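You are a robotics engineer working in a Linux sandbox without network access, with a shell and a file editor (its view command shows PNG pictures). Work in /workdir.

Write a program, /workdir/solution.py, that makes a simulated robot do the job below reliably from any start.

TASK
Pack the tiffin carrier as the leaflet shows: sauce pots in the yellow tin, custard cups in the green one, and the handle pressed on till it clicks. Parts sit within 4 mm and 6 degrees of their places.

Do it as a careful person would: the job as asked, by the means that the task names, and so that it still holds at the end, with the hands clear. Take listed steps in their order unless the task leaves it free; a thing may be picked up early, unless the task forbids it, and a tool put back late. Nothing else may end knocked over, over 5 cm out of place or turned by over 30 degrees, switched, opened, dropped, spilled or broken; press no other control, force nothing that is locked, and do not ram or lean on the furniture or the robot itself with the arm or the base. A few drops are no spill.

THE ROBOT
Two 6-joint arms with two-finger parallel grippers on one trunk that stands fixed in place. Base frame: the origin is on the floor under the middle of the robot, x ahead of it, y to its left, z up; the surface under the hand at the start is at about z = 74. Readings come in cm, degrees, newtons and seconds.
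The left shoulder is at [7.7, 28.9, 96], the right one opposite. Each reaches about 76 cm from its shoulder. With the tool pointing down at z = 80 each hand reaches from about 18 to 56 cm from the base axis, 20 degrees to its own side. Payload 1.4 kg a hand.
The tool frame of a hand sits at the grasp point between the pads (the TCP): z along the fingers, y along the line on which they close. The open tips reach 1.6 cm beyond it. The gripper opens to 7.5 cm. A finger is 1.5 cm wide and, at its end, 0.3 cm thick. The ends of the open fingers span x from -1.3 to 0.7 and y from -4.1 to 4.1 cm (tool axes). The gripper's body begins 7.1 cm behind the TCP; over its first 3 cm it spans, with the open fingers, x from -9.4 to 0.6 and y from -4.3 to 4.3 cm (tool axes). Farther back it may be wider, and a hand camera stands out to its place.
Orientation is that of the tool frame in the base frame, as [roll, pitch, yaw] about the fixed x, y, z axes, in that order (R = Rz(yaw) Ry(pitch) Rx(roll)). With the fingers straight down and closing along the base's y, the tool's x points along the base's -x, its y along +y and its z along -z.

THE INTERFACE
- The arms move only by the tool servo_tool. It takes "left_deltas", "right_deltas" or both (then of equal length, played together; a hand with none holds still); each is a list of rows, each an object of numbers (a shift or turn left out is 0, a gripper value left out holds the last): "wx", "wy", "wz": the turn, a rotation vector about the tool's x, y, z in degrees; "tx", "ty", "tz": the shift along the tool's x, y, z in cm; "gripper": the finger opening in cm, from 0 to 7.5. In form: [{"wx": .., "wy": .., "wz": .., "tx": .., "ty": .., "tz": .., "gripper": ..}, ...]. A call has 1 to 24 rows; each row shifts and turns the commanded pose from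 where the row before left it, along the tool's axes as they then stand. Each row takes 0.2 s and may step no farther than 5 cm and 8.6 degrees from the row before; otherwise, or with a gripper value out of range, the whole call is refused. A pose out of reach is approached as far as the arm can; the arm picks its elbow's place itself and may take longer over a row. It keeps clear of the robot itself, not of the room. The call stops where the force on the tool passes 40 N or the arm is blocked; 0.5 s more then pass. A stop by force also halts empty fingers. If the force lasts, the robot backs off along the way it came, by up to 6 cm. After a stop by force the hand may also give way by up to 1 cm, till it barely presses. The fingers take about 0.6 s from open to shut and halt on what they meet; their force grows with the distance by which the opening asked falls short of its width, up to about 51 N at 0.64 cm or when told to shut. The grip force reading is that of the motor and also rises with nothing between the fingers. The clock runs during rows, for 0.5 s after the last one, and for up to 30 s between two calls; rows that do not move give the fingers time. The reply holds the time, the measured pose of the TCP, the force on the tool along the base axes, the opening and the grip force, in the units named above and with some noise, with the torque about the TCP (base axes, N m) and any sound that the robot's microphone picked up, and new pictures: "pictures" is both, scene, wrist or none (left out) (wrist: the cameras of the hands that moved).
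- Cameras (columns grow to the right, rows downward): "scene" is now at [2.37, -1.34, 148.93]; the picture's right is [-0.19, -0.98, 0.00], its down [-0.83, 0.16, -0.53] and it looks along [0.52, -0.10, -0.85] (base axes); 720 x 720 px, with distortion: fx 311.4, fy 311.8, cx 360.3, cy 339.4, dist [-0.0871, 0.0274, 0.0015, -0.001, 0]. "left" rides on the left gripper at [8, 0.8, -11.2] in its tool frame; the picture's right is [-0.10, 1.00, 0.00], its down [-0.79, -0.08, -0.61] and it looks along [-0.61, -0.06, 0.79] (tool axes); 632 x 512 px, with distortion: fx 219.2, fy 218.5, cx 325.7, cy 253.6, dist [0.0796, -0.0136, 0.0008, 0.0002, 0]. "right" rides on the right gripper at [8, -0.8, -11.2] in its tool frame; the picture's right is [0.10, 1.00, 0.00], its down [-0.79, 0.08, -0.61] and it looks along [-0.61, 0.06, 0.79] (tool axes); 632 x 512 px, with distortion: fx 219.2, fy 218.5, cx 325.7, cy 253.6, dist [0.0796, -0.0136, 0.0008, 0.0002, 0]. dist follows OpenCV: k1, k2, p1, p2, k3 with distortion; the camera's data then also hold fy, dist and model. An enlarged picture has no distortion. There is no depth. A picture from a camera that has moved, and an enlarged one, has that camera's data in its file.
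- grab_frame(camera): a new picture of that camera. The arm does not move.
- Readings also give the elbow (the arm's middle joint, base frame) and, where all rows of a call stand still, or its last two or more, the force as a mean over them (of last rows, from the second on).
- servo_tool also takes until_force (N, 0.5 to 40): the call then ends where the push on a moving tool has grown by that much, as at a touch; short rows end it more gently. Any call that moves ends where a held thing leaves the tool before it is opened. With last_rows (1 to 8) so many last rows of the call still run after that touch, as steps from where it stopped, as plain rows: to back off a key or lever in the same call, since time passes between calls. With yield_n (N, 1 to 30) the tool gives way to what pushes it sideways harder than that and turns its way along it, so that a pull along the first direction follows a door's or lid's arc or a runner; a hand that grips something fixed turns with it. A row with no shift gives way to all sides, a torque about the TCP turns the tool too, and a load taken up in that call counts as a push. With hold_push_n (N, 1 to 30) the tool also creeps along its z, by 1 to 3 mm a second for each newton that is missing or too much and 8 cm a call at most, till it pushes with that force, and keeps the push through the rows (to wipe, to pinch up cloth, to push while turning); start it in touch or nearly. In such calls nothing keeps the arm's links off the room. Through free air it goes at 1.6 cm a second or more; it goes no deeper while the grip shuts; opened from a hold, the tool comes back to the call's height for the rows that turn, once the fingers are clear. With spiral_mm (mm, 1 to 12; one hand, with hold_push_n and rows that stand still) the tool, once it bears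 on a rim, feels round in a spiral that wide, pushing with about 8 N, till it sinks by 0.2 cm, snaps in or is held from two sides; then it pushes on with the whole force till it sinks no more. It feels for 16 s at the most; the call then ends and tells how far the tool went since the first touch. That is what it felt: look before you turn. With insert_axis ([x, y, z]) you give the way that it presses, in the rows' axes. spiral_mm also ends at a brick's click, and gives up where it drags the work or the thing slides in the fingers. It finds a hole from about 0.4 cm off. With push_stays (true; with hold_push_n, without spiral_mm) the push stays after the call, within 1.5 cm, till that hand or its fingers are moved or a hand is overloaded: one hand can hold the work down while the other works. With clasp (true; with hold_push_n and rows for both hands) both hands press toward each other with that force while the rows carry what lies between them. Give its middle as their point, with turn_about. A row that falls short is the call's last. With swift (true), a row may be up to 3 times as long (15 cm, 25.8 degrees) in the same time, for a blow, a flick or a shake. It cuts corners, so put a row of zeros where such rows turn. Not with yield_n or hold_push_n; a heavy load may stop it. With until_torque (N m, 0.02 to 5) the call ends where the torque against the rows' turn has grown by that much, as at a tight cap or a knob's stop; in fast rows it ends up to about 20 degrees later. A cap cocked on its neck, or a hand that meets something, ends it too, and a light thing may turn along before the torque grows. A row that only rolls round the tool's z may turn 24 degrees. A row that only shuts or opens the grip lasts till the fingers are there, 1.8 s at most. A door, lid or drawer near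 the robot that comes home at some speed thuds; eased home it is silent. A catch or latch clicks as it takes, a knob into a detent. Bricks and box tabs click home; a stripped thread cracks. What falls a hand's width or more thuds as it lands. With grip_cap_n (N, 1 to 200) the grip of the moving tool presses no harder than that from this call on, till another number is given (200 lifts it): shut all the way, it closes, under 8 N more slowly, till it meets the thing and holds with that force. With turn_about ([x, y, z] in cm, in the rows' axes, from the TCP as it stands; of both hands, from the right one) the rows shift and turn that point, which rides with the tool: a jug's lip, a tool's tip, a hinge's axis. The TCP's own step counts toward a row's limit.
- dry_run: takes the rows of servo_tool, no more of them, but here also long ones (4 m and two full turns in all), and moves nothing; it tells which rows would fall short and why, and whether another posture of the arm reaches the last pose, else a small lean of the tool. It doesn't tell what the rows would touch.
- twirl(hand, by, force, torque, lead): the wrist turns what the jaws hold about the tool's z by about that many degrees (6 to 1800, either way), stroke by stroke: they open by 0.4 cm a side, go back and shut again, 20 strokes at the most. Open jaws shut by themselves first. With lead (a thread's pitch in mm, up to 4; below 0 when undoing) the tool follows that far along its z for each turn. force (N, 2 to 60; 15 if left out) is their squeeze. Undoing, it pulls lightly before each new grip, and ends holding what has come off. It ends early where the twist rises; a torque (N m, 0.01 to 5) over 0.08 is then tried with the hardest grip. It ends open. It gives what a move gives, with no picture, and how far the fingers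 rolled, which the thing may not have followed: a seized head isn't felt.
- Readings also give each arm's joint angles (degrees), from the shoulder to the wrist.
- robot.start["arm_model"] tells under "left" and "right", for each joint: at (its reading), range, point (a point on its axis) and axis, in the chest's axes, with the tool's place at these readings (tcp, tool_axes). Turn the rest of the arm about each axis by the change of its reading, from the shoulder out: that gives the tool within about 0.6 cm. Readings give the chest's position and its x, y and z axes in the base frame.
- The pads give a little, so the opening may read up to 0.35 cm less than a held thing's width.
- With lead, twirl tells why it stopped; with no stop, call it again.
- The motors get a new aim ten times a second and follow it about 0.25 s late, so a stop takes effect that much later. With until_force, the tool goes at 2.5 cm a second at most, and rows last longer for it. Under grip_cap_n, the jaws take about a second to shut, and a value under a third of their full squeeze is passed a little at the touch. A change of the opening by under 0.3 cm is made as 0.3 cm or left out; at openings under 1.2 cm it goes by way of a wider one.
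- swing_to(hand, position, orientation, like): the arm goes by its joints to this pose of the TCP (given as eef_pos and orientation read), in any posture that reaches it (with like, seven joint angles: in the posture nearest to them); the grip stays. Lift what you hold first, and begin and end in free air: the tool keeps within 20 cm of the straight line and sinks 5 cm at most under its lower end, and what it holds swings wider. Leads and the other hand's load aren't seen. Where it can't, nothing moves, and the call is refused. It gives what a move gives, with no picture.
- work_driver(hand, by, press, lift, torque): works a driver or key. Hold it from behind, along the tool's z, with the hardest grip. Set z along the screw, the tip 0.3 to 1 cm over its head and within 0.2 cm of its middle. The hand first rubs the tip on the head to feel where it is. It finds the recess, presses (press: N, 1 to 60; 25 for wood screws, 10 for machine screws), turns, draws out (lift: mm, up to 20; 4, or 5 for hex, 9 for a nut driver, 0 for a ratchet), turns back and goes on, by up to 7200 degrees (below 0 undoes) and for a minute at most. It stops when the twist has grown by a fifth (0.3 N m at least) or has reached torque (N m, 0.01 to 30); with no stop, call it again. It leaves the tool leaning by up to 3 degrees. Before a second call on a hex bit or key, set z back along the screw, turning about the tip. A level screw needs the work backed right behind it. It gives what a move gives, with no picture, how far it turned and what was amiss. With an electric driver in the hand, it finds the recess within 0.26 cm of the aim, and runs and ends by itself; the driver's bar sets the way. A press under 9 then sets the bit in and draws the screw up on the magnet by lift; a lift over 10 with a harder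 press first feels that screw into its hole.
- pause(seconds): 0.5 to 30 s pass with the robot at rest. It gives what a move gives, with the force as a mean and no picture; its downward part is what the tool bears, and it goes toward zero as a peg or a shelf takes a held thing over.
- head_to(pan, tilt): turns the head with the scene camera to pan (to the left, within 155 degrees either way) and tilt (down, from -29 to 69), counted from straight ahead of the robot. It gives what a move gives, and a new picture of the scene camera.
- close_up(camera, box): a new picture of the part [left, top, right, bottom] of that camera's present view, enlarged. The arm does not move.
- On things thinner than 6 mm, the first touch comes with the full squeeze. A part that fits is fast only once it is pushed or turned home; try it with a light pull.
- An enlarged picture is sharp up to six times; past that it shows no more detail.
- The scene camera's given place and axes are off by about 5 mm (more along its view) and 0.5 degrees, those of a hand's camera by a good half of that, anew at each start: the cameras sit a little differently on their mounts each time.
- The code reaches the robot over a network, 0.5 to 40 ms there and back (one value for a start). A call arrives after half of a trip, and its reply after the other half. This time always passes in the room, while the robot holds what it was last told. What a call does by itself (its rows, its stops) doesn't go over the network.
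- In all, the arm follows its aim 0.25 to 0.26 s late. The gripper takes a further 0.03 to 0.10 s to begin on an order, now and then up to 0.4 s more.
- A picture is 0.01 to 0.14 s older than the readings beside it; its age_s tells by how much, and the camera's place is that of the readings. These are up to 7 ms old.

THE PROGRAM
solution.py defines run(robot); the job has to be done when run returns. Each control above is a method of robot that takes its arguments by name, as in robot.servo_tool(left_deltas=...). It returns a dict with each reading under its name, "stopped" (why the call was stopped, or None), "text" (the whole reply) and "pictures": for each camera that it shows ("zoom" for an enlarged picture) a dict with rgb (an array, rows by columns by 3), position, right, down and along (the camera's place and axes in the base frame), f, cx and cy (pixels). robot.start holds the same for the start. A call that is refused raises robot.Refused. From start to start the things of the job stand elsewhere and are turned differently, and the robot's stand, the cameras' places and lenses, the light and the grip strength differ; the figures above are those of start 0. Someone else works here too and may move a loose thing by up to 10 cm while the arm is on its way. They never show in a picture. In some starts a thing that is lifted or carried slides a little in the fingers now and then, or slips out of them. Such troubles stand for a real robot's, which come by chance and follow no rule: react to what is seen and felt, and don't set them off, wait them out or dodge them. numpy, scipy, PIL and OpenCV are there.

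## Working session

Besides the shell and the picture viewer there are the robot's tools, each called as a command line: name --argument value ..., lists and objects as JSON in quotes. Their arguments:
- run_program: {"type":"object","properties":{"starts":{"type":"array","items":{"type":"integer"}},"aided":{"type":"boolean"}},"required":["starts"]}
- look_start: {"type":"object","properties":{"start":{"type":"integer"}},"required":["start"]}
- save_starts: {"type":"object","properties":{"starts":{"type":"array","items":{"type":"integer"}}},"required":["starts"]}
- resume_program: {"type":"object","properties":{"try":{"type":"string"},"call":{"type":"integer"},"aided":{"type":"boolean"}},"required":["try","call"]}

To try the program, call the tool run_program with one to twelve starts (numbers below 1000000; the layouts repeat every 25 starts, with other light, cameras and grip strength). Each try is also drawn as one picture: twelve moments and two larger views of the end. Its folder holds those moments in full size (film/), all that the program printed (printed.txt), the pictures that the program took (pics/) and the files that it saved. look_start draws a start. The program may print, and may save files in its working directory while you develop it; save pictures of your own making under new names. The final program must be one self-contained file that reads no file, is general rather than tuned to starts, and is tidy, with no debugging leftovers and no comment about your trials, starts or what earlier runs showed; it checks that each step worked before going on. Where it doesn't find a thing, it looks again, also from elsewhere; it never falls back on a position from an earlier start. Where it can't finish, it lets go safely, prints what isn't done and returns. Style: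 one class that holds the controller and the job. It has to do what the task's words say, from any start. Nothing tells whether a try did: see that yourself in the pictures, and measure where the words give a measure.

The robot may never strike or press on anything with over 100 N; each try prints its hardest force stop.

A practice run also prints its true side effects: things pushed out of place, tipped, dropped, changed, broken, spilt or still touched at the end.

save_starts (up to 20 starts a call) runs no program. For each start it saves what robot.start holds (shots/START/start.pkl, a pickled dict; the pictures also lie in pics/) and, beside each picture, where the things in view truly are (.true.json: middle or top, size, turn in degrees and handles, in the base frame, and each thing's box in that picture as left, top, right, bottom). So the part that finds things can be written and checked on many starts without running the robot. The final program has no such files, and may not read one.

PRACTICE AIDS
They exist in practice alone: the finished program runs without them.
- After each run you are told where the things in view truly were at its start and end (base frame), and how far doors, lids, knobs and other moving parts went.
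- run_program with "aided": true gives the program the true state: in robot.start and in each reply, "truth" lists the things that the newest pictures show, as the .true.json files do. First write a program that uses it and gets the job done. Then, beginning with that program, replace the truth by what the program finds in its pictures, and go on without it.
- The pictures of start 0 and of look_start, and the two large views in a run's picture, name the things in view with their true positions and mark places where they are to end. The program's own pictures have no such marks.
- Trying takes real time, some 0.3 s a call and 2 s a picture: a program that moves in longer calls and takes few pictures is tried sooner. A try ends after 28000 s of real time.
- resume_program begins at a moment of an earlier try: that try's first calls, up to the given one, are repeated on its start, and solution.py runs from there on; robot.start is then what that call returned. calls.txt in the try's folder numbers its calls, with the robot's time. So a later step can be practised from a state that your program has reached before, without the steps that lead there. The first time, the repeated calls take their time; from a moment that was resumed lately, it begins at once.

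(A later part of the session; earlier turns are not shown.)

View /workdir/runs/001_start0/pics/001_zoom.png

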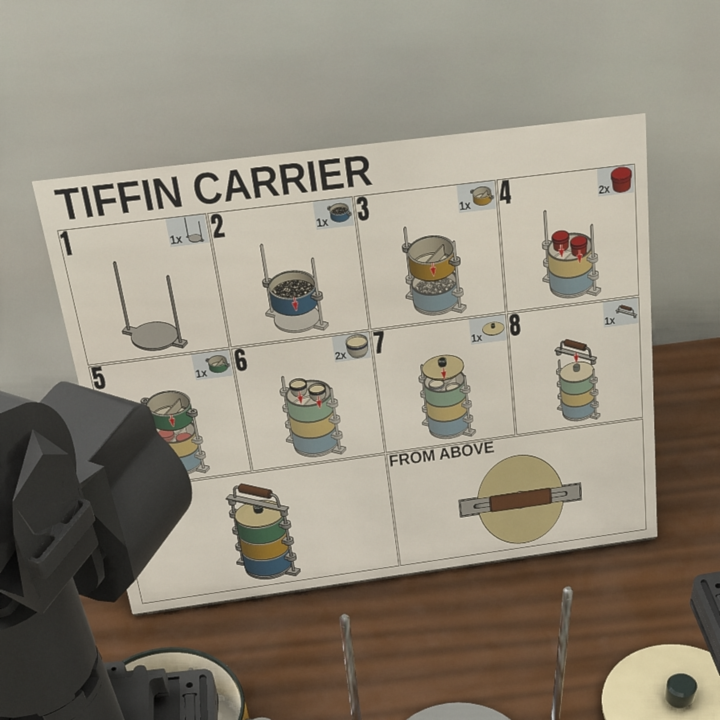

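View /workdir/runs/001_start0/pics/002_zoom.png

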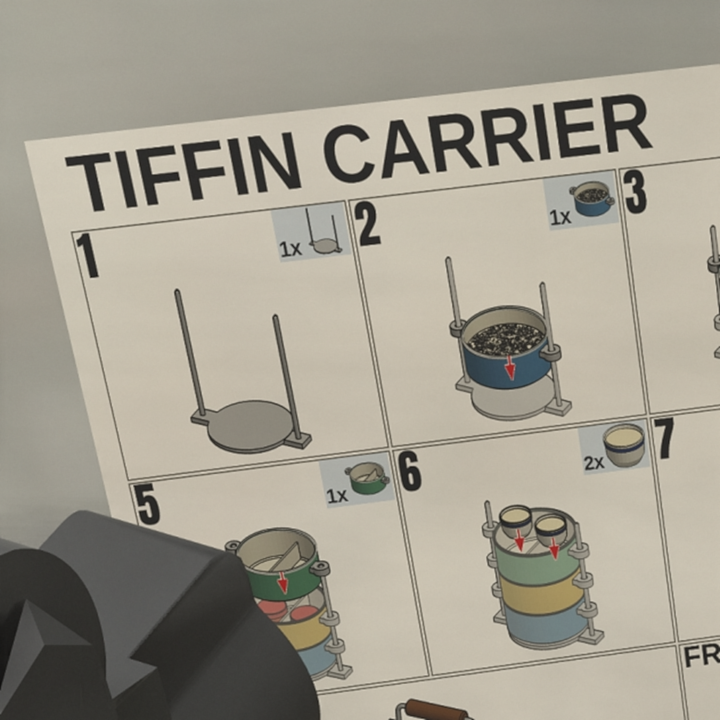

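View /workdir/runs/001_start0/pics/003_zoom.png

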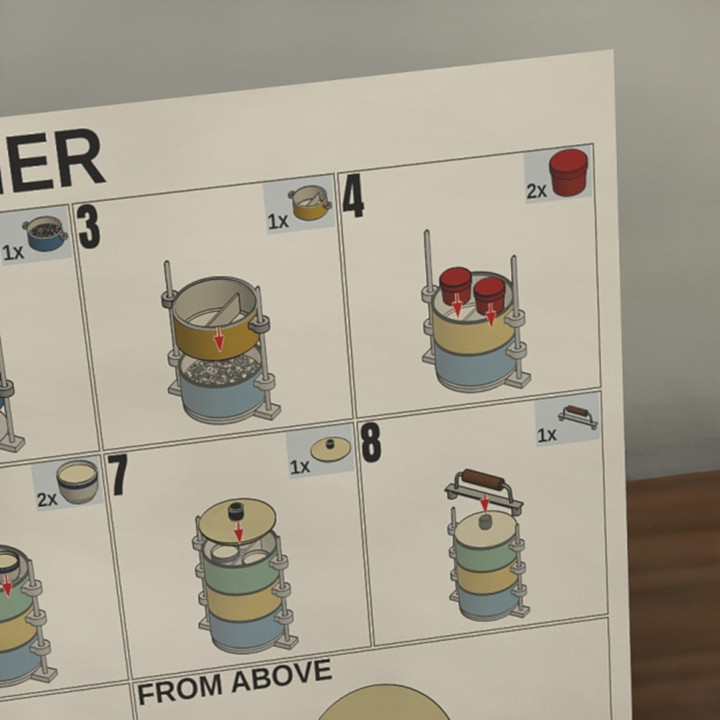

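View /workdir/runs/001_start0/pics/004_zoom.png

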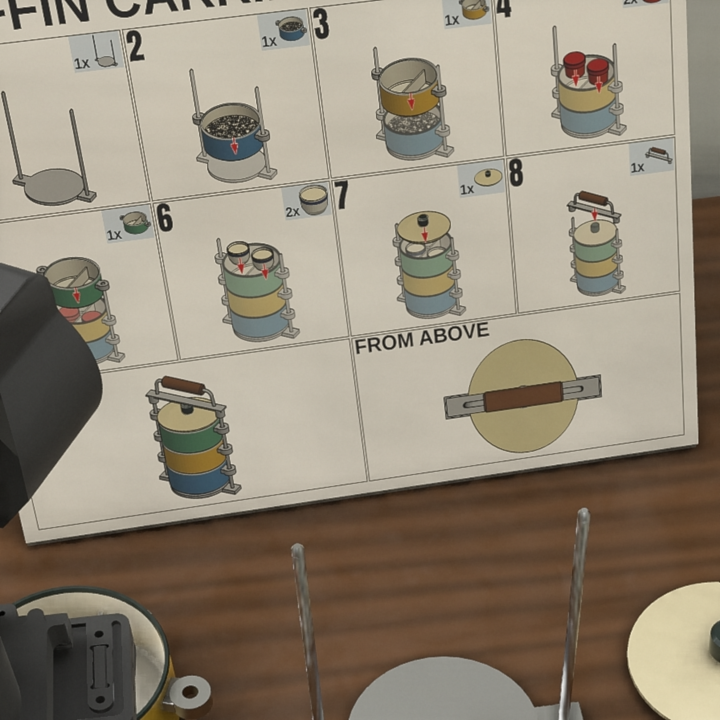

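View /workdir/runs/001_start0/pics/005_zoom.png

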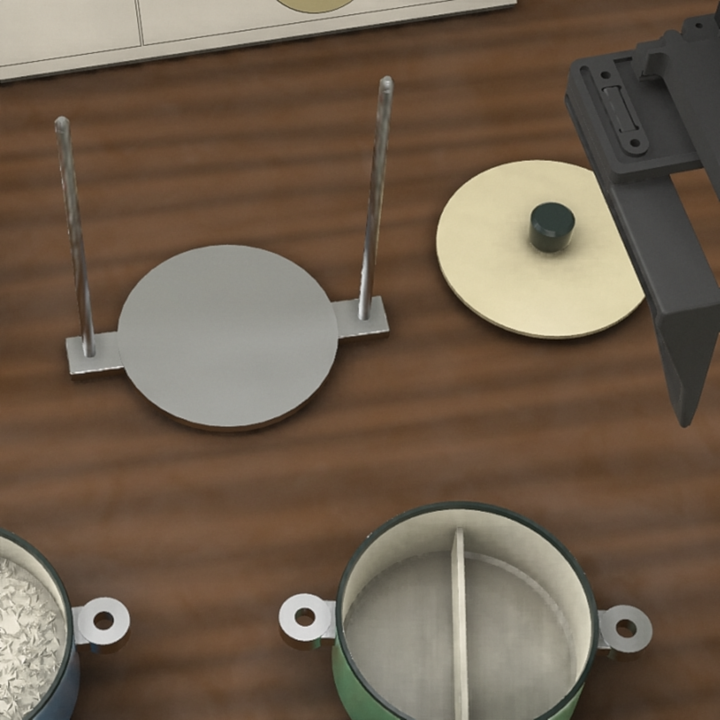

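View /workdir/runs/001_start0/pics/008_zoom.png

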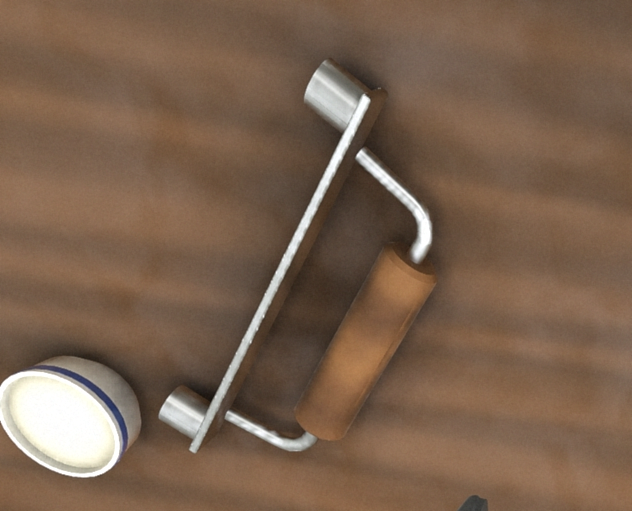

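View /workdir/runs/001_start0/pics/009_zoom.png

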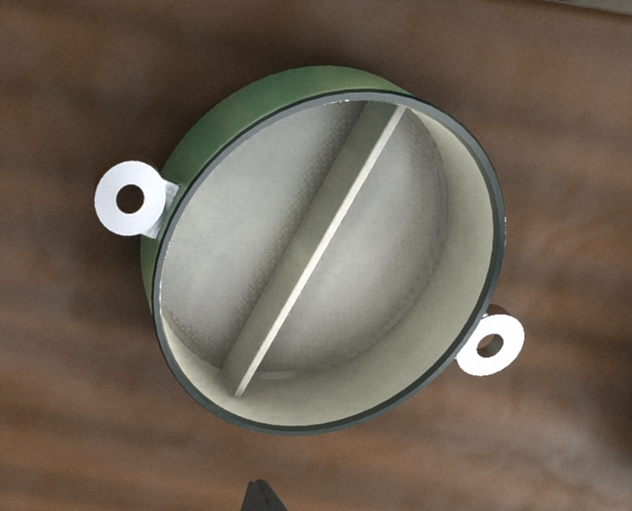

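View /workdir/runs/001_start0/film.png

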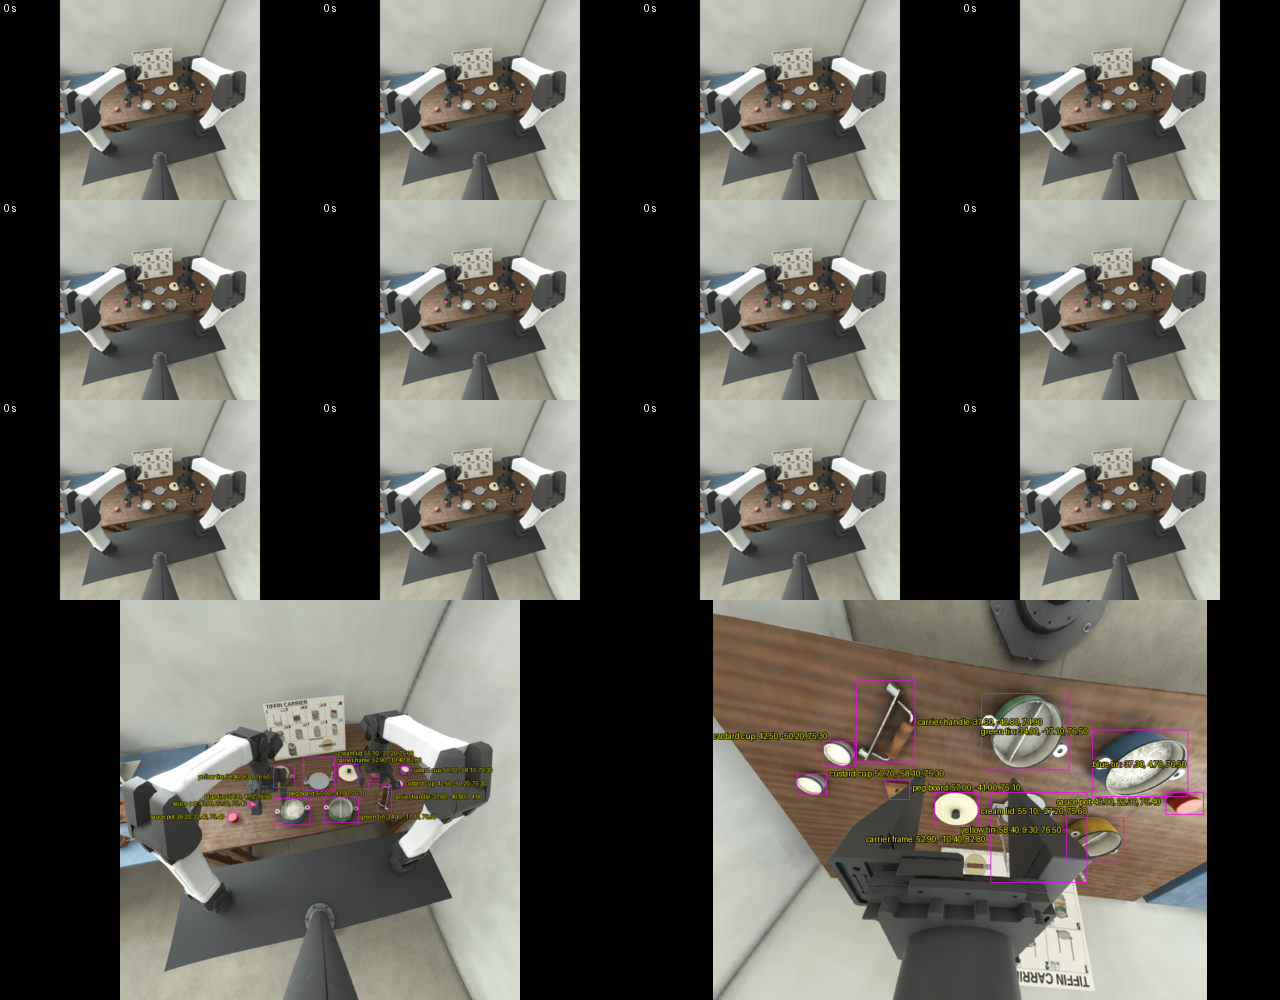

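```bash
cd /workdir; cat > mont.py <<'EOF'
import sys
from PIL import Image
def mont(files, out, cols=3, crop=None, scale=1.0):
    ims=[Image.open(f).convert('RGB') for f in files]
    if crop: ims=[i.crop(crop) for i in ims]
    if scale!=1: ims=[i.resize((int(i.width*scale),int(i.height*scale)),Image.LANCZOS) for i in ims]
    w=max(i.width for i in ims);h=max(i.height for i in ims)
    rows=(len(ims)+cols-1)//cols
    M=Image.new('RGB',(w*cols,h*rows))
    for k,i in enumerate(ims): M.paste(i,((k%cols)*w,(k//cols)*h))
    M.save(out)
if __name__=='__main__':
    mont(sys.argv[4:],sys.argv[1],int(sys.argv[2]),scale=float(sys.argv[3]))
EOF
python3 -c "
from mont import mont
mont([f'shots/{i}/pics/000_scene.png' for i in range(1,13)],'/tmp/m.png',3,crop=(100,130,620,480))
"
python3 - <<'EOF'
import json,pickle
for i in range(13):
    d={}
    s=pickle.load(open(f'/workdir/shots/{i}/start.pkl','rb'))
    print(i, s['left_eef_pos'], s['right_eef_pos'], s['head pan, tilt'], s['chest position'], s['pictures']['scene']['position'])
    for c in ['scene','left','right']:
        for t in json.load(open(f'/workdir/shots/{i}/pics/000_{c}.true.json'))['things']:
            d[(t['name'],tuple(t['centre']))]=t
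    for k in sorted(d):
        t=d[k]; print('    ',t['name'],t['centre'],t['size'],t['yaw'],t['tilt'],t['foot_top_z'])
EOF
```

```text
0 [31.8, 9.56, 96.16] [33.28, -26.65, 96.02] [-10.9, 57.7] [0.01, -0.0, 96.01] [  2.37  -1.34 148.93]
     blue tin [37.3, 4.7, 76.5] [15.6, 11.0, 5.0] -93.0 0 [74.0, 79.0]
     carrier frame [52.9, -10.4, 82.8] [15.8, 10.8, 17.7] -91.0 0 [74.0, 91.7]
     carrier handle [37.6, -40.8, 74.9] [15.4, 2.0, 5.8] 148.0 88 [73.9, 76.0]
     cream lid [55.1, -27.2, 75.6] [11.1, 11.1, 3.2] 86.0 0 [74.0, 77.2]
     custard cup [42.5, -50.2, 75.3] [4.2, 4.2, 2.7] -115.0 0 [74.0, 76.7]
     custard cup [50.7, -58.1, 75.3] [4.2, 4.2, 2.7] 162.0 0 [74.0, 76.7]
     green tin [34.0, -17.1, 76.5] [15.6, 11.0, 5.0] 77.0 0 [74.0, 79.0]
     peg board [57.0, -41.0, 75.1] [5.0, 17.0, 2.3] -90.0 0 [74.0, 76.3]
     sauce pot [39.2, 32.4, 75.4] [4.2, 4.2, 2.9] -88.0 0 [74.0, 76.9]
     sauce pot [45.0, 22.3, 75.4] [4.2, 4.2, 2.9] 9.0 0 [74.0, 76.9]
     yellow tin [58.4, 9.3, 76.5] [15.6, 11.0, 5.0] -112.0 0 [74.0, 79.0]
1 [31.39, 9.88, 96.21] [31.95, -23.01, 98.86] [-3.3, 61.2] [-0.0, 0.01, 96.0] [  2.09  -0.39 148.5 ]
     blue tin [32.9, 12.2, 76.5] [15.6, 11.0, 5.0] 17.0 0 [74.0, 79.0]
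     carrier frame [44.2, -7.7, 82.8] [15.8, 10.8, 17.7] 178.0 0 [74.0, 91.7]
     carrier handle [49.0, -45.9, 75.8] [15.4, 2.0, 5.8] -105.0 84 [73.7, 77.8]
     cream lid [49.3, -22.2, 75.6] [11.1, 11.1, 3.2] 76.0 0 [74.0, 77.2]
     custard cup [24.2, -22.9, 75.3] [4.2, 4.2, 2.7] 66.0 0 [74.0, 76.7]
     custard cup [31.6, -36.2, 75.3] [4.2, 4.2, 2.7] 119.0 0 [74.0, 76.7]
     green tin [34.0, -24.0, 76.5] [15.6, 11.0, 5.0] -90.0 0 [74.0, 79.0]
     peg board [51.9, -38.2, 75.1] [5.0, 17.0, 2.3] -63.0 0 [74.0, 76.3]
     sauce pot [50.9, 27.8, 75.4] [4.2, 4.2, 2.9] 101.0 0 [74.0, 76.9]
     sauce pot [50.9, 34.9, 75.4] [4.2, 4.2, 2.9] -148.0 0 [74.0, 76.9]
     yellow tin [52.4, 11.8, 76.5] [15.6, 11.0, 5.0] 76.0 0 [74.0, 79.0]
2 [28.76, 42.69, 96.03] [32.04, -22.95, 101.05] [-14.6, 53.8] [0.0, -0.02, 95.99] [  2.7   -1.9  149.43]
     blue tin [32.2, 11.8, 76.5] [15.6, 11.0, 5.0] -122.0 0 [74.0, 79.0]
     carrier frame [50.9, -11.9, 82.8] [15.8, 10.8, 17.7] -46.0 0 [74.0, 91.7]
     carrier handle [54.3, -49.5, 75.2] [15.4, 2.0, 5.8] 159.0 92 [73.8, 76.7]
     copper cooler [32.0, 80.6, 79.1] [10.2, 5.4, 10.3] -90.0 0 [74.0, 84.3]
     cream lid [54.7, -31.3, 75.6] [11.1, 11.1, 3.2] -168.0 0 [74.0, 77.2]
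     custard cup [27.0, -49.9, 75.3] [4.2, 4.2, 2.7] 171.0 0 [74.0, 76.7]
     custard cup [41.6, -27.4, 75.3] [4.2, 4.2, 2.7] -70.0 0 [74.0, 76.7]
     green tin [28.2, -28.2, 76.5] [15.6, 11.0, 5.0] 94.0 0 [74.0, 79.0]
     peg board [45.7, -45.0, 75.1] [5.0, 17.0, 2.3] -69.0 0 [74.0, 76.3]
     sauce pot [39.9, 32.1, 75.4] [4.2, 4.2, 2.9] 17.0 0 [74.0, 76.9]
     sauce pot [61.0, 24.3, 75.4] [4.2, 4.2, 2.9] 120.0 0 [74.0, 76.9]
     yellow tin [52.2, 5.8, 76.5] [15.6, 11.0, 5.0] 4.0 0 [74.0, 79.0]
3 [30.28, 38.91, 98.47] [23.92, -59.57, 96.27] [-13.7, 52.6] [-0.0, -0.0, 96.01] [  2.85  -1.83 149.59]
     blue tin [39.2, 0.3, 76.5] [15.6, 11.0, 5.0] 70.0 0 [74.0, 79.0]
     carrier frame [40.0, -18.0, 82.8] [15.8, 10.8, 17.7] -169.0 0 [74.0, 91.7]
     carrier handle [47.7, -61.3, 74.9] [15.4, 2.0, 5.8] 91.0 88 [73.9, 76.0]
     copper cooler [37.0, 75.6, 79.1] [10.2, 5.4, 10.3] -90.0 0 [74.0, 84.3]
     cream lid [58.8, -27.1, 75.6] [11.1, 11.1, 3.2] -35.0 0 [74.0, 77.2]
     custard cup [42.2, -58.9, 75.3] [4.2, 4.2, 2.7] 46.0 0 [74.0, 76.7]
     custard cup [67.4, -58.0, 75.3] [4.2, 4.2, 2.7] -8.0 0 [74.0, 76.7]
     green tin [36.3, -36.0, 76.5] [15.6, 11.0, 5.0] -27.0 0 [74.0, 79.0]
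     peg board [57.0, -46.0, 75.1] [5.0, 17.0, 2.3] -90.0 0 [74.0, 76.3]
     sauce pot [35.6, 18.4, 75.4] [4.2, 4.2, 2.9] -108.0 0 [74.0, 76.9]
     sauce pot [56.3, 13.8, 75.4] [4.2, 4.2, 2.9] 176.0 0 [74.0, 76.9]
     yellow tin [58.5, 0.2, 76.5] [15.6, 11.0, 5.0] 36.0 0 [74.0, 79.0]
4 [29.63, 40.34, 95.74] [31.26, -24.06, 101.95] [-17.7, 62.4] [-0.01, 0.01, 96.0] [  1.65  -1.99 148.38]
     blue tin [37.0, 9.6, 76.5] [15.6, 11.0, 5.0] 168.0 0 [74.0, 79.0]
     carrier frame [46.9, -10.3, 82.8] [15.8, 10.8, 17.7] -89.0 0 [74.0, 91.7]
     carrier handle [61.2, -37.5, 75.7] [15.4, 2.0, 5.8] -45.0 82 [73.7, 77.7]
     cream lid [62.8, -10.5, 75.6] [11.1, 11.1, 3.2] -23.0 0 [74.0, 77.2]
     custard cup [33.6, -42.6, 75.3] [4.2, 4.2, 2.7] 132.0 0 [74.0, 76.7]
     custard cup [35.3, -50.8, 75.3] [4.2, 4.2, 2.7] -77.0 0 [74.0, 76.7]
     green tin [39.0, -29.0, 76.5] [15.6, 11.0, 5.0] -90.0 0 [74.0, 79.0]
     peg board [60.8, -43.3, 75.1] [5.0, 17.0, 2.3] -114.0 0 [74.0, 76.3]
     sauce pot [51.4, 20.6, 75.4] [4.2, 4.2, 2.9] -91.0 0 [74.0, 76.9]
     sauce pot [54.9, 8.6, 75.4] [4.2, 4.2, 2.9] -6.0 0 [74.0, 76.9]
     yellow tin [31.2, -10.1, 76.5] [15.6, 11.0, 5.0] 78.0 0 [74.0, 79.0]
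5 [26.61, 6.34, 100.63] [24.84, -47.71, 95.93] [-9.3, 60.1] [-0.0, -0.02, 96.02] [  2.14  -1.1  148.63]
     blue tin [38.6, 17.0, 76.5] [15.6, 11.0, 5.0] -101.0 0 [74.0, 79.0]
     carrier frame [37.6, -11.2, 82.8] [15.8, 10.8, 17.7] 82.0 0 [74.0, 91.7]
     carrier handle [53.3, -48.8, 74.9] [15.4, 2.0, 5.8] 177.0 88 [73.9, 76.0]
     cream lid [54.9, -25.4, 75.6] [11.1, 11.1, 3.2] 80.0 0 [74.0, 77.2]
     custard cup [31.5, -51.2, 75.3] [4.2, 4.2, 2.7] -122.0 0 [74.0, 76.7]
     custard cup [54.9, -13.0, 75.3] [4.2, 4.2, 2.7] -73.0 0 [74.0, 76.7]
     green tin [36.8, -31.0, 76.5] [15.6, 11.0, 5.0] -126.0 0 [74.0, 79.0]
     peg board [57.0, -36.0, 75.1] [5.0, 17.0, 2.3] -90.0 0 [74.0, 76.3]
     sauce pot [31.6, 34.0, 75.4] [4.2, 4.2, 2.9] 178.0 0 [74.0, 76.9]
     sauce pot [50.3, 21.4, 75.4] [4.2, 4.2, 2.9] -131.0 0 [74.0, 76.9]
     yellow tin [56.0, 5.1, 76.5] [15.6, 11.0, 5.0] 118.0 0 [74.0, 79.0]
6 [26.32, 6.41, 96.36] [31.15, -24.12, 98.39] [-13.5, 58.6] [-0.01, -0.02, 96.01] [  2.22  -1.64 148.82]
     blue tin [41.0, 1.5, 76.5] [15.6, 11.0, 5.0] 0.0 0 [74.0, 79.0]
     carrier frame [42.2, -13.6, 82.8] [15.8, 10.8, 17.7] -8.0 0 [74.0, 91.7]
     carrier handle [42.9, -60.8, 74.9] [15.4, 2.0, 5.8] -154.0 88 [73.9, 76.0]
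     cream lid [61.8, -14.3, 75.6] [11.1, 11.1, 3.2] 127.0 0 [74.0, 77.2]
     custard cup [60.4, -28.2, 75.3] [4.2, 4.2, 2.7] -12.0 0 [74.0, 76.7]
     custard cup [65.5, -54.3, 75.3] [4.2, 4.2, 2.7] -115.0 0 [74.0, 76.7]
     green tin [37.4, -38.0, 76.5] [15.6, 11.0, 5.0] -45.0 0 [74.0, 79.0]
     peg board [57.0, -46.0, 75.1] [5.0, 17.0, 2.3] -90.0 0 [74.0, 76.3]
     sauce pot [35.2, 19.9, 75.4] [4.2, 4.2, 2.9] -103.0 0 [74.0, 76.9]
     sauce pot [54.9, -0.1, 75.4] [4.2, 4.2, 2.9] 14.0 0 [74.0, 76.9]
     yellow tin [46.6, 20.4, 76.5] [15.6, 11.0, 5.0] 82.0 0 [74.0, 79.0]
7 [25.63, 47.23, 99.54] [27.21, -45.34, 95.79] [0.2, 49.3] [-0.01, -0.01, 96.0] [3.3900e+00 3.0000e-02 1.5003e+02]
     blue tin [41.9, 15.2, 76.5] [15.6, 11.0, 5.0] 89.0 0 [74.0, 79.0]
     carrier frame [48.0, -5.0, 82.8] [15.8, 10.8, 17.7] -90.0 0 [74.0, 91.7]
     carrier handle [63.0, -47.8, 75.5] [15.4, 2.0, 5.8] -61.0 99 [73.6, 77.3]
     cream lid [51.8, -21.4, 75.6] [11.1, 11.1, 3.2] 91.0 0 [74.0, 77.2]
     custard cup [38.9, -30.7, 75.3] [4.2, 4.2, 2.7] -18.0 0 [74.0, 76.7]
     custard cup [48.9, -48.7, 75.3] [4.2, 4.2, 2.7] -162.0 0 [74.0, 76.7]
     green tin [35.1, -10.0, 76.5] [15.6, 11.0, 5.0] -88.0 0 [74.0, 79.0]
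     peg board [62.6, -38.9, 75.1] [5.0, 17.0, 2.3] -128.0 0 [74.0, 76.3]
     sauce pot [33.0, 29.5, 75.4] [4.2, 4.2, 2.9] -143.0 0 [74.0, 76.9]
     sauce pot [40.7, 41.2, 75.4] [4.2, 4.2, 2.9] -179.0 0 [74.0, 76.9]
     yellow tin [60.1, 35.1, 76.5] [15.6, 11.0, 5.0] 147.0 0 [74.0, 79.0]
8 [31.36, 11.58, 96.21] [24.73, -48.07, 100.46] [-8.8, 51.9] [0.0, 0.0, 96.0] [  3.05  -1.19 149.68]
     blue tin [40.0, 11.0, 76.5] [15.6, 11.0, 5.0] -45.0 0 [74.0, 79.0]
     carrier frame [37.1, -10.0, 82.8] [15.8, 10.8, 17.7] -11.0 0 [74.0, 91.7]
     carrier handle [58.3, -36.9, 76.1] [15.4, 2.0, 5.8] -59.0 88 [73.9, 78.4]
     cream lid [59.0, -6.6, 75.6] [11.1, 11.1, 3.2] 73.0 0 [74.0, 77.2]
     custard cup [33.1, -57.2, 75.3] [4.2, 4.2, 2.7] -53.0 0 [74.0, 76.7]
     custard cup [54.9, -50.6, 75.3] [4.2, 4.2, 2.7] 121.0 0 [74.0, 76.7]
     green tin [41.3, -29.8, 76.5] [15.6, 11.0, 5.0] 1.0 0 [74.0, 79.0]
     sauce pot [42.1, 42.6, 75.4] [4.2, 4.2, 2.9] -150.0 0 [74.0, 76.9]
     sauce pot [56.0, 33.1, 75.4] [4.2, 4.2, 2.9] 138.0 0 [74.0, 76.9]
     yellow tin [61.6, 14.6, 76.5] [15.6, 11.0, 5.0] 58.0 0 [74.0, 79.0]
9 [27.34, 1.41, 96.44] [27.01, -28.76, 103.15] [-20.0, 61.8] [0.01, 0.0, 96.0] [  1.62  -2.27 148.44]
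     blue tin [33.4, 7.6, 76.5] [15.6, 11.0, 5.0] -9.0 0 [74.0, 79.0]
     carrier frame [41.7, -13.7, 82.8] [15.8, 10.8, 17.7] 150.0 0 [74.0, 91.7]
     carrier handle [63.2, -41.1, 75.3] [15.4, 2.0, 5.8] -80.0 91 [73.8, 76.8]
     cream lid [47.4, -32.9, 75.6] [11.1, 11.1, 3.2] -80.0 0 [74.0, 77.2]
     custard cup [27.1, -48.1, 75.3] [4.2, 4.2, 2.7] 168.0 0 [74.0, 76.7]
     custard cup [35.9, -61.9, 75.3] [4.2, 4.2, 2.7] -74.0 0 [74.0, 76.7]
     green tin [33.1, -34.5, 76.5] [15.6, 11.0, 5.0] 83.0 0 [74.0, 79.0]
     peg board [54.1, -48.1, 75.1] [5.0, 17.0, 2.3] -90.0 0 [74.0, 76.3]
     sauce pot [33.2, 22.4, 75.4] [4.2, 4.2, 2.9] 123.0 0 [74.0, 76.9]
     sauce pot [43.1, 19.4, 75.4] [4.2, 4.2, 2.9] 161.0 0 [74.0, 76.9]
     yellow tin [50.6, 6.0, 76.5] [15.6, 11.0, 5.0] -93.0 0 [74.0, 79.0]
10 [31.06, 11.72, 96.22] [26.11, -46.32, 100.89] [-8.5, 67.9] [0.03, 0.0, 95.99] [  1.17  -0.86 147.77]
     blue tin [32.8, 24.9, 76.5] [15.6, 11.0, 5.0] 15.0 0 [74.0, 79.0]
     carrier frame [38.3, 0.5, 82.8] [15.8, 10.8, 17.7] 1.0 0 [74.0, 91.7]
     carrier handle [56.5, -22.1, 75.8] [15.4, 2.0, 5.8] 36.0 85 [73.8, 77.8]
     cream lid [48.8, -42.0, 75.6] [11.1, 11.1, 3.2] -77.0 0 [74.0, 77.2]
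     custard cup [28.1, -52.0, 75.3] [4.2, 4.2, 2.7] 151.0 0 [74.0, 76.7]
     custard cup [39.8, -10.0, 75.3] [4.2, 4.2, 2.7] 97.0 0 [74.0, 76.7]
     green tin [33.3, -27.0, 76.5] [15.6, 11.0, 5.0] 178.0 0 [74.0, 79.0]
     peg board [52.8, -26.3, 75.1] [5.0, 17.0, 2.3] -117.0 0 [74.0, 76.3]
     sauce pot [29.1, 10.6, 75.4] [4.2, 4.2, 2.9] 179.0 0 [74.0, 76.9]
     sauce pot [52.3, 0.5, 75.4] [4.2, 4.2, 2.9] 172.0 0 [74.0, 76.9]
     yellow tin [53.6, 37.2, 76.5] [15.6, 11.0, 5.0] 76.0 0 [74.0, 79.0]
11 [31.5, 10.69, 96.25] [35.09, -17.86, 96.25] [-1.5, 61.0] [-0.01, 0.01, 96.0] [  2.12  -0.18 148.52]
     blue tin [36.9, 23.7, 76.5] [15.6, 11.0, 5.0] 4.0 0 [74.0, 79.0]
     carrier frame [36.8, 1.3, 82.8] [15.8, 10.8, 17.7] -10.0 0 [74.0, 91.7]
     carrier handle [56.3, -3.0, 74.9] [15.4, 2.0, 5.8] 4.0 88 [73.9, 76.0]
     cream lid [57.4, -18.7, 75.6] [11.1, 11.1, 3.2] 134.0 0 [74.0, 77.2]
     custard cup [29.2, -43.0, 75.3] [4.2, 4.2, 2.7] -82.0 0 [74.0, 76.7]
     custard cup [48.7, -41.2, 75.3] [4.2, 4.2, 2.7] 42.0 0 [74.0, 76.7]
     green tin [33.2, -19.3, 76.5] [15.6, 11.0, 5.0] -101.0 0 [74.0, 79.0]
     peg board [52.0, -31.0, 75.1] [5.0, 17.0, 2.3] -90.0 0 [74.0, 76.3]
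     sauce pot [25.9, 39.7, 75.4] [4.2, 4.2, 2.9] -177.0 0 [74.0, 76.9]
     sauce pot [41.8, 41.7, 75.4] [4.2, 4.2, 2.9] 26.0 0 [74.0, 76.9]
     yellow tin [55.2, 15.2, 76.5] [15.6, 11.0, 5.0] 67.0 0 [74.0, 79.0]
12 [26.99, 45.1, 98.06] [30.74, -12.96, 98.43] [-3.6, 59.6] [0.0, 0.0, 95.99] [  2.27  -0.43 148.69]
     blue tin [37.7, 31.6, 76.5] [15.6, 11.0, 5.0] -72.0 0 [74.0, 79.0]
     carrier frame [44.8, -3.4, 82.8] [15.8, 10.8, 17.7] -158.0 0 [74.0, 91.7]
     carrier handle [63.2, -42.1, 75.9] [15.4, 2.0, 5.8] -142.0 86 [73.8, 78.0]
     cream lid [63.1, -17.5, 75.6] [11.1, 11.1, 3.2] 174.0 0 [74.0, 77.2]
     custard cup [35.5, -21.0, 75.3] [4.2, 4.2, 2.7] -153.0 0 [74.0, 76.7]
     custard cup [51.9, -18.7, 75.3] [4.2, 4.2, 2.7] -154.0 0 [74.0, 76.7]
     green tin [44.2, -41.5, 76.5] [15.6, 11.0, 5.0] -91.0 0 [74.0, 79.0]
     peg board [61.2, -35.5, 75.1] [5.0, 17.0, 2.3] -125.0 0 [74.0, 76.3]
     sauce pot [56.5, 14.6, 75.4] [4.2, 4.2, 2.9] -168.0 0 [74.0, 76.9]
     sauce pot [64.2, 34.1, 75.4] [4.2, 4.2, 2.9] 143.0 0 [74.0, 76.9]
     yellow tin [36.6, 13.8, 76.5] [15.6, 11.0, 5.0] 179.0 0 [74.0, 79.0]
```

View /tmp/m.png

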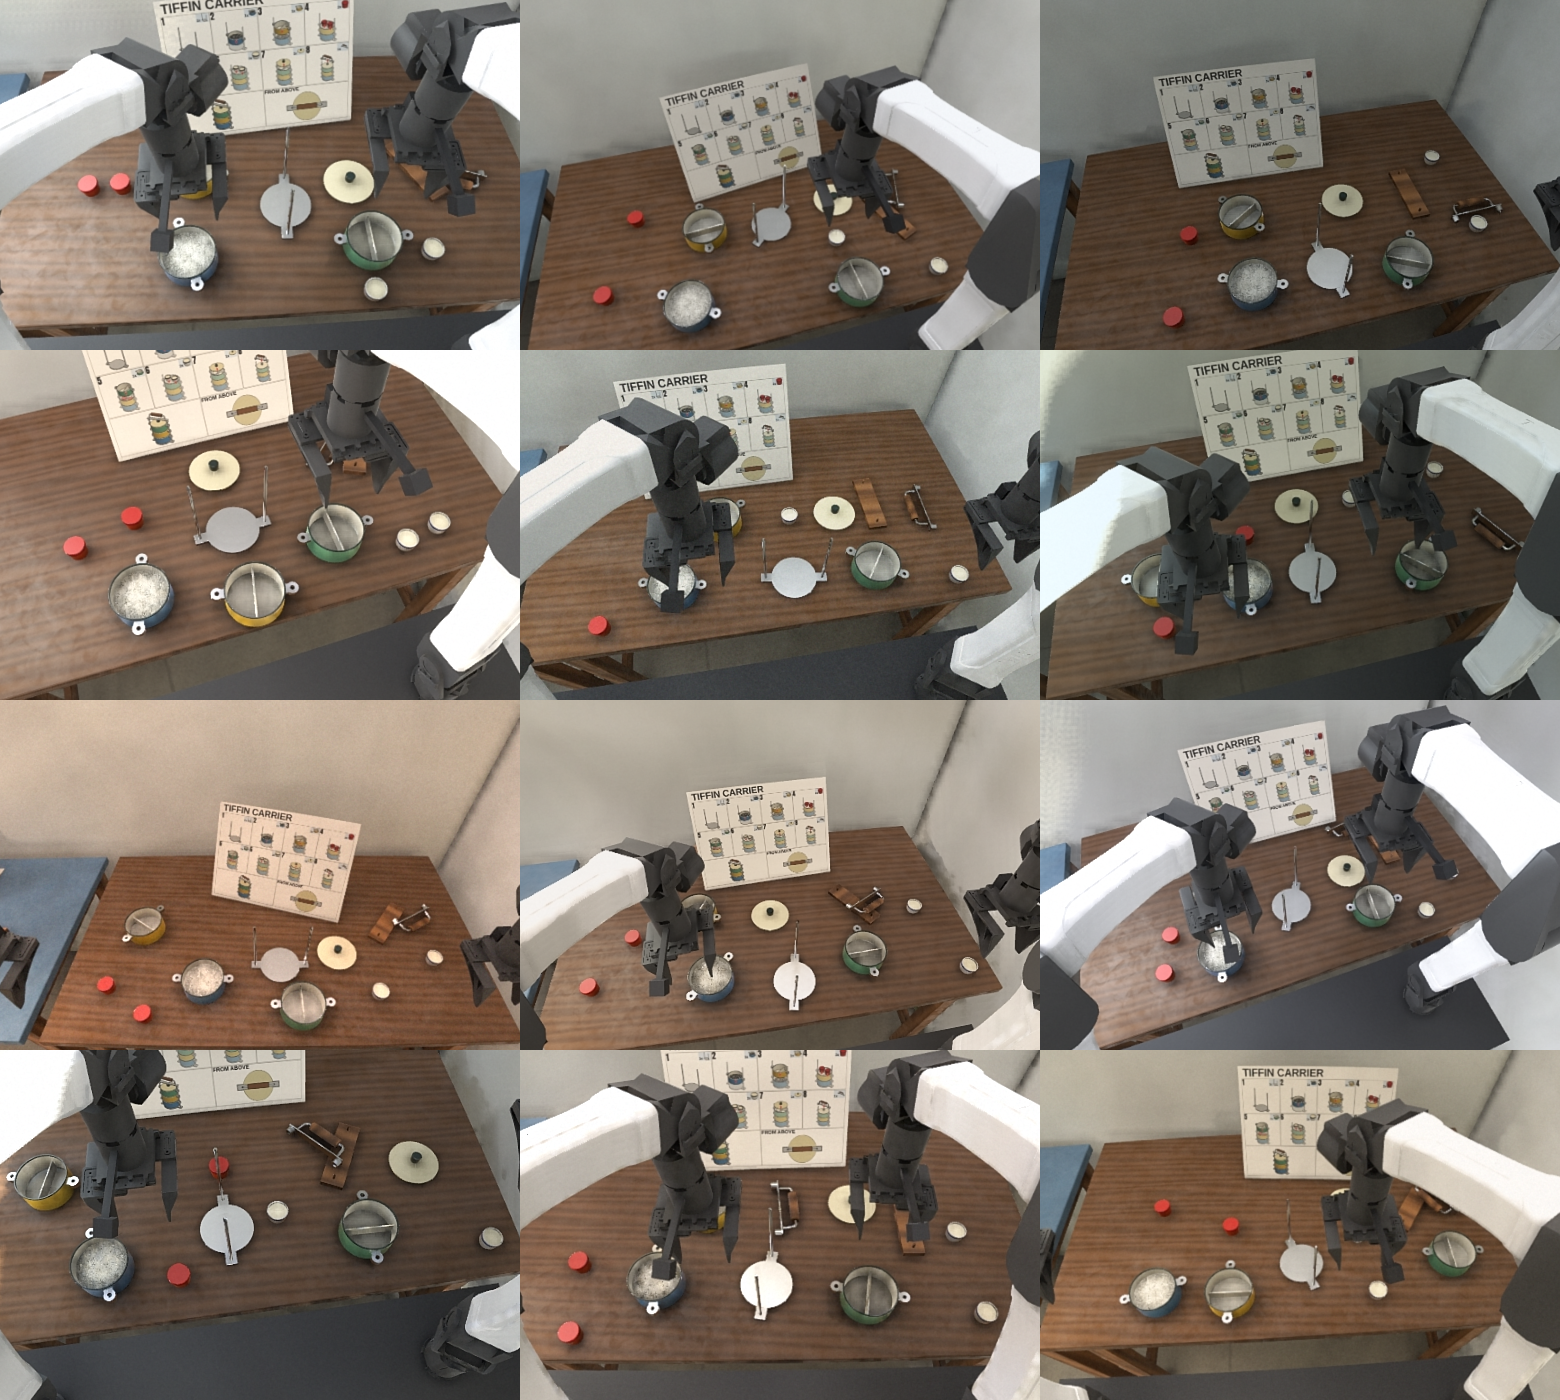

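```bash
cd /workdir; mkdir -p dev; cat > dev/kin0.py <<'EOF'
import pickle, numpy as np
from scipy.spatial.transform import Rotation as Rot
from scipy.optimize import least_squares
def fk(q,side,p):
    s=1 if side=='left' else -1
    j1,j2,j3,j4,j5,j6=np.radians(q)
    az=-s*j1
    Rz=Rot.from_rotvec([0,0,az]).as_matrix()
    d=lambda a:np.array([np.sin(a),0,np.cos(a)])
    w=np.array([2,0,0])+p[0]*d(j2)+p[1]*d(j2+j3-np.radians(p[2]))+p[3]*d(j2+j3+j4)
    R=Rot.from_rotvec([0,j2+j3+j4,0]).as_matrix()@Rot.from_rotvec([-s*(j5-np.pi/2),0,0]).as_matrix()@Rot.from_rotvec([0,0,-s*j6]).as_matrix()
    t=w+R@np.array([p[4],p[6],p[5]])
    return np.array([6,30*s,0])+Rz@t, Rz@R
D=[]
for i in range(13):
    s=pickle.load(open(f'shots/{i}/start.pkl','rb'))
    for side in ('left','right'):
        m=s['arm_model'][side]; q=np.delete(m['at'],2)
        D.append((side,q,np.array(m['tcp']),np.array(m['tool_axes']).T, np.array(m['point'])))
f=lambda p:np.concatenate([fk(q,sd,p)[0]-t for sd,q,t,R,_ in D])
r=least_squares(f,[26.4,25.22,13.76,7.35,4.4,16.7,0]); print(r.x,np.abs(r.fun).max())
print(max(np.abs(fk(q,sd,r.x)[1]-R).max() for sd,q,t,R,_ in D))
for sd,q,t,R,P in D[:6]:
    z=R[:,2]; print(sd,q,np.linalg.norm(P[3]-P[1]),np.linalg.norm(P[4]-P[3]),(P[5]-P[4])@z,(t-P[5])@z,R.T@(t-P[6]))
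EOF
python3 dev/kin0.py
```

```text
[ 2.63995066e+01  2.52241785e+01  1.37939356e+01  7.27319125e+00
  4.40021327e+00  1.67707337e+01 -5.30901223e-04] 0.006746926394577191
0.00020488962741157255
left [33.87 20.18 84.91 74.46 89.43 33.25] 26.398994299025865 25.22902296958802 7.400691000000001 16.634959 [ 4.4039730e+00 -3.0920000e-03  1.3105811e+01]
right [ 5.69 10.19 97.98 71.75 89.25  5.52] 26.396865344203277 25.21855071172806 7.405196000000002 16.624164999999998 [ 4.3934660e+00 -2.0500000e-04  1.3099924e+01]
left [33.79 20.41 84.72 75.94 89.39 33.19] 26.397054759953807 25.22939753541491 7.397487999999999 16.632169 [4.3996090e+00 3.9400000e-03 1.3107655e+01]
right [12.65  8.45 93.51 77.92 89.32 12.37] 26.397323727984244 25.214648520255043 7.397641000000001 16.634311 [4.4040880e+00 3.9540000e-03 1.3102575e+01]
left [-24.83   6.25 102.53  71.28  90.55 -24.42] 26.39578754271219 25.227734737784125 7.406236 16.626678 [4.3953400e+00 2.6480000e-03 1.3102518e+01]
right [12.72  9.05 87.83 82.91 89.4  12.59] 26.398746182347374 25.225094647988936 7.393685999999999 16.630677000000002 [ 4.4054080e+00 -3.1380000e-03  1.3094865e+01]
```

```bash
cd /workdir; cat > dev/base.py <<'EOF'
import numpy as np, pickle, cv2, math
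from scipy.spatial.transform import Rotation as Rot
np.set_printoptions(precision=2, suppress=True, linewidth=200)
SGN={'left':1,'right':-1}
def rv(v): return Rot.from_rotvec(v).as_matrix()
def RX(a): return rv([math.radians(a),0,0])
def RY(a): return rv([0,math.radians(a),0])
def RZ(a): return rv([0,0,math.radians(a)])
def T(R=np.eye(3),p=(0,0,0)):
    M=np.eye(4);M[:3,:3]=R;M[:3,3]=p;return M
inv=np.linalg.inv
DOWN=np.diag([-1.,1,-1])
def fk(q,side):
    s=SGN[side]
    j1,j2,j3,j4,j5,j6=np.radians(q)
    Rz=rv([0,0,-s*j1])
    d=lambda a:np.array([np.sin(a),0,np.cos(a)])
    w=np.array([2,0,0])+26.4*d(j2)+25.224*d(j2+j3-np.radians(13.79))+7.4*d(j2+j3+j4)
    R=rv([0,j2+j3+j4,0])@rv([-s*(j5-np.pi/2),0,0])@rv([0,0,-s*j6])
    return T(Rz@R,np.array([6,30*s,96])+Rz@(w+R@np.array([4.4,0,16.64])))
def pose_of(r,side):
    return T(Rot.from_euler('xyz',r[side+'_orientation'],degrees=True).as_matrix(),r[side+'_eef_pos'])
def rows_between(A,B,step=2.5,turn=6.0,n=None):
    rot=Rot.from_matrix(A[:3,:3].T@B[:3,:3]).as_rotvec()
    if n is None: n=max(1,math.ceil(np.linalg.norm(B[:3,3]-A[:3,3])/step),math.ceil(np.degrees(np.linalg.norm(rot))/turn))
    rows=[];P=A
    for k in range(1,n+1):
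        Q=T(A[:3,:3]@rv(rot*k/n),A[:3,3]+(B[:3,3]-A[:3,3])*k/n)
        D=inv(P)@Q;w=Rot.from_matrix(D[:3,:3]).as_rotvec(degrees=True)
        rows.append(dict(wx=float(w[0]),wy=float(w[1]),wz=float(w[2]),tx=float(D[0,3]),ty=float(D[1,3]),tz=float(D[2,3])));P=Q
    return rows
def diff(A,B):
    return np.r_[B[:3,3]-A[:3,3],Rot.from_matrix(B[:3,:3]@A[:3,:3].T).as_rotvec(degrees=True)]
class Dev:
    def __init__(s,robot):
        s.robot=robot;s.r=robot.start;s.cmd={h:pose_of(s.r,h) for h in SGN}
    def pose(s,h): return pose_of(s.r,h)
    def servo(s,h,rows,**kw):
        for i in range(0,len(rows),24):
            s.r=s.robot.servo_tool(**{h+'_deltas':rows[i:i+24]},**kw)
            if s.r['stopped']: print('STOPPED',s.r['stopped']);break
        return s.r
    def move(s,h,B,step=2.5,turn=6.0,**kw):
        s.servo(h,rows_between(s.cmd[h],B,step,turn),**kw);s.cmd[h]=B
    def grip(s,h,g,n=1,**kw): return s.servo(h,[dict(gripper=g)]*n,**kw)
    def show(s,h,tag=''):
        print(tag,'t',s.r['clock'],h,'pos',s.pose(h)[:3,3],'err',diff(s.cmd[h],s.pose(h)),'F',s.r[h+'_contact_force'],'q',np.delete(s.r[h+'_joint angles'],2),'g',s.r[h+'_opening'],s.r[h+'_finger_force'])
EOF
cat > solution.py <<'EOF'
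import sys, os
print(os.getcwd(), os.listdir('.'))
sys.path.insert(0,'/workdir/dev')
from base import *
def run(robot):
    d=Dev(robot)
    h='left'
    d.show(h)
    for i in range(3):
        d.servo(h,[{}]); d.show(h,'zero')
    print(d.r['text'])
    for v in ([0,0,3],[0,0,-3],[5,0,0],[-5,0,0],[0,5,0],[0,-5,0]):
        d.move(h,T(p=v)@d.cmd[h]); d.show(h,str(v))
        d.servo(h,[{}]*3); d.show(h,'   zero')
    for v in [[0.1,0,0]]*6+[[-0.1,0,0]]*8+[[0,0.1,0]]*6+[[0,-0.1,0]]*8+[[0,0,-0.1]]*6+[[0,0,0.1]]*8:
        d.move(h,T(p=v)@d.cmd[h]); d.show(h,str(v))
EOF
```

```text
(no output)
```

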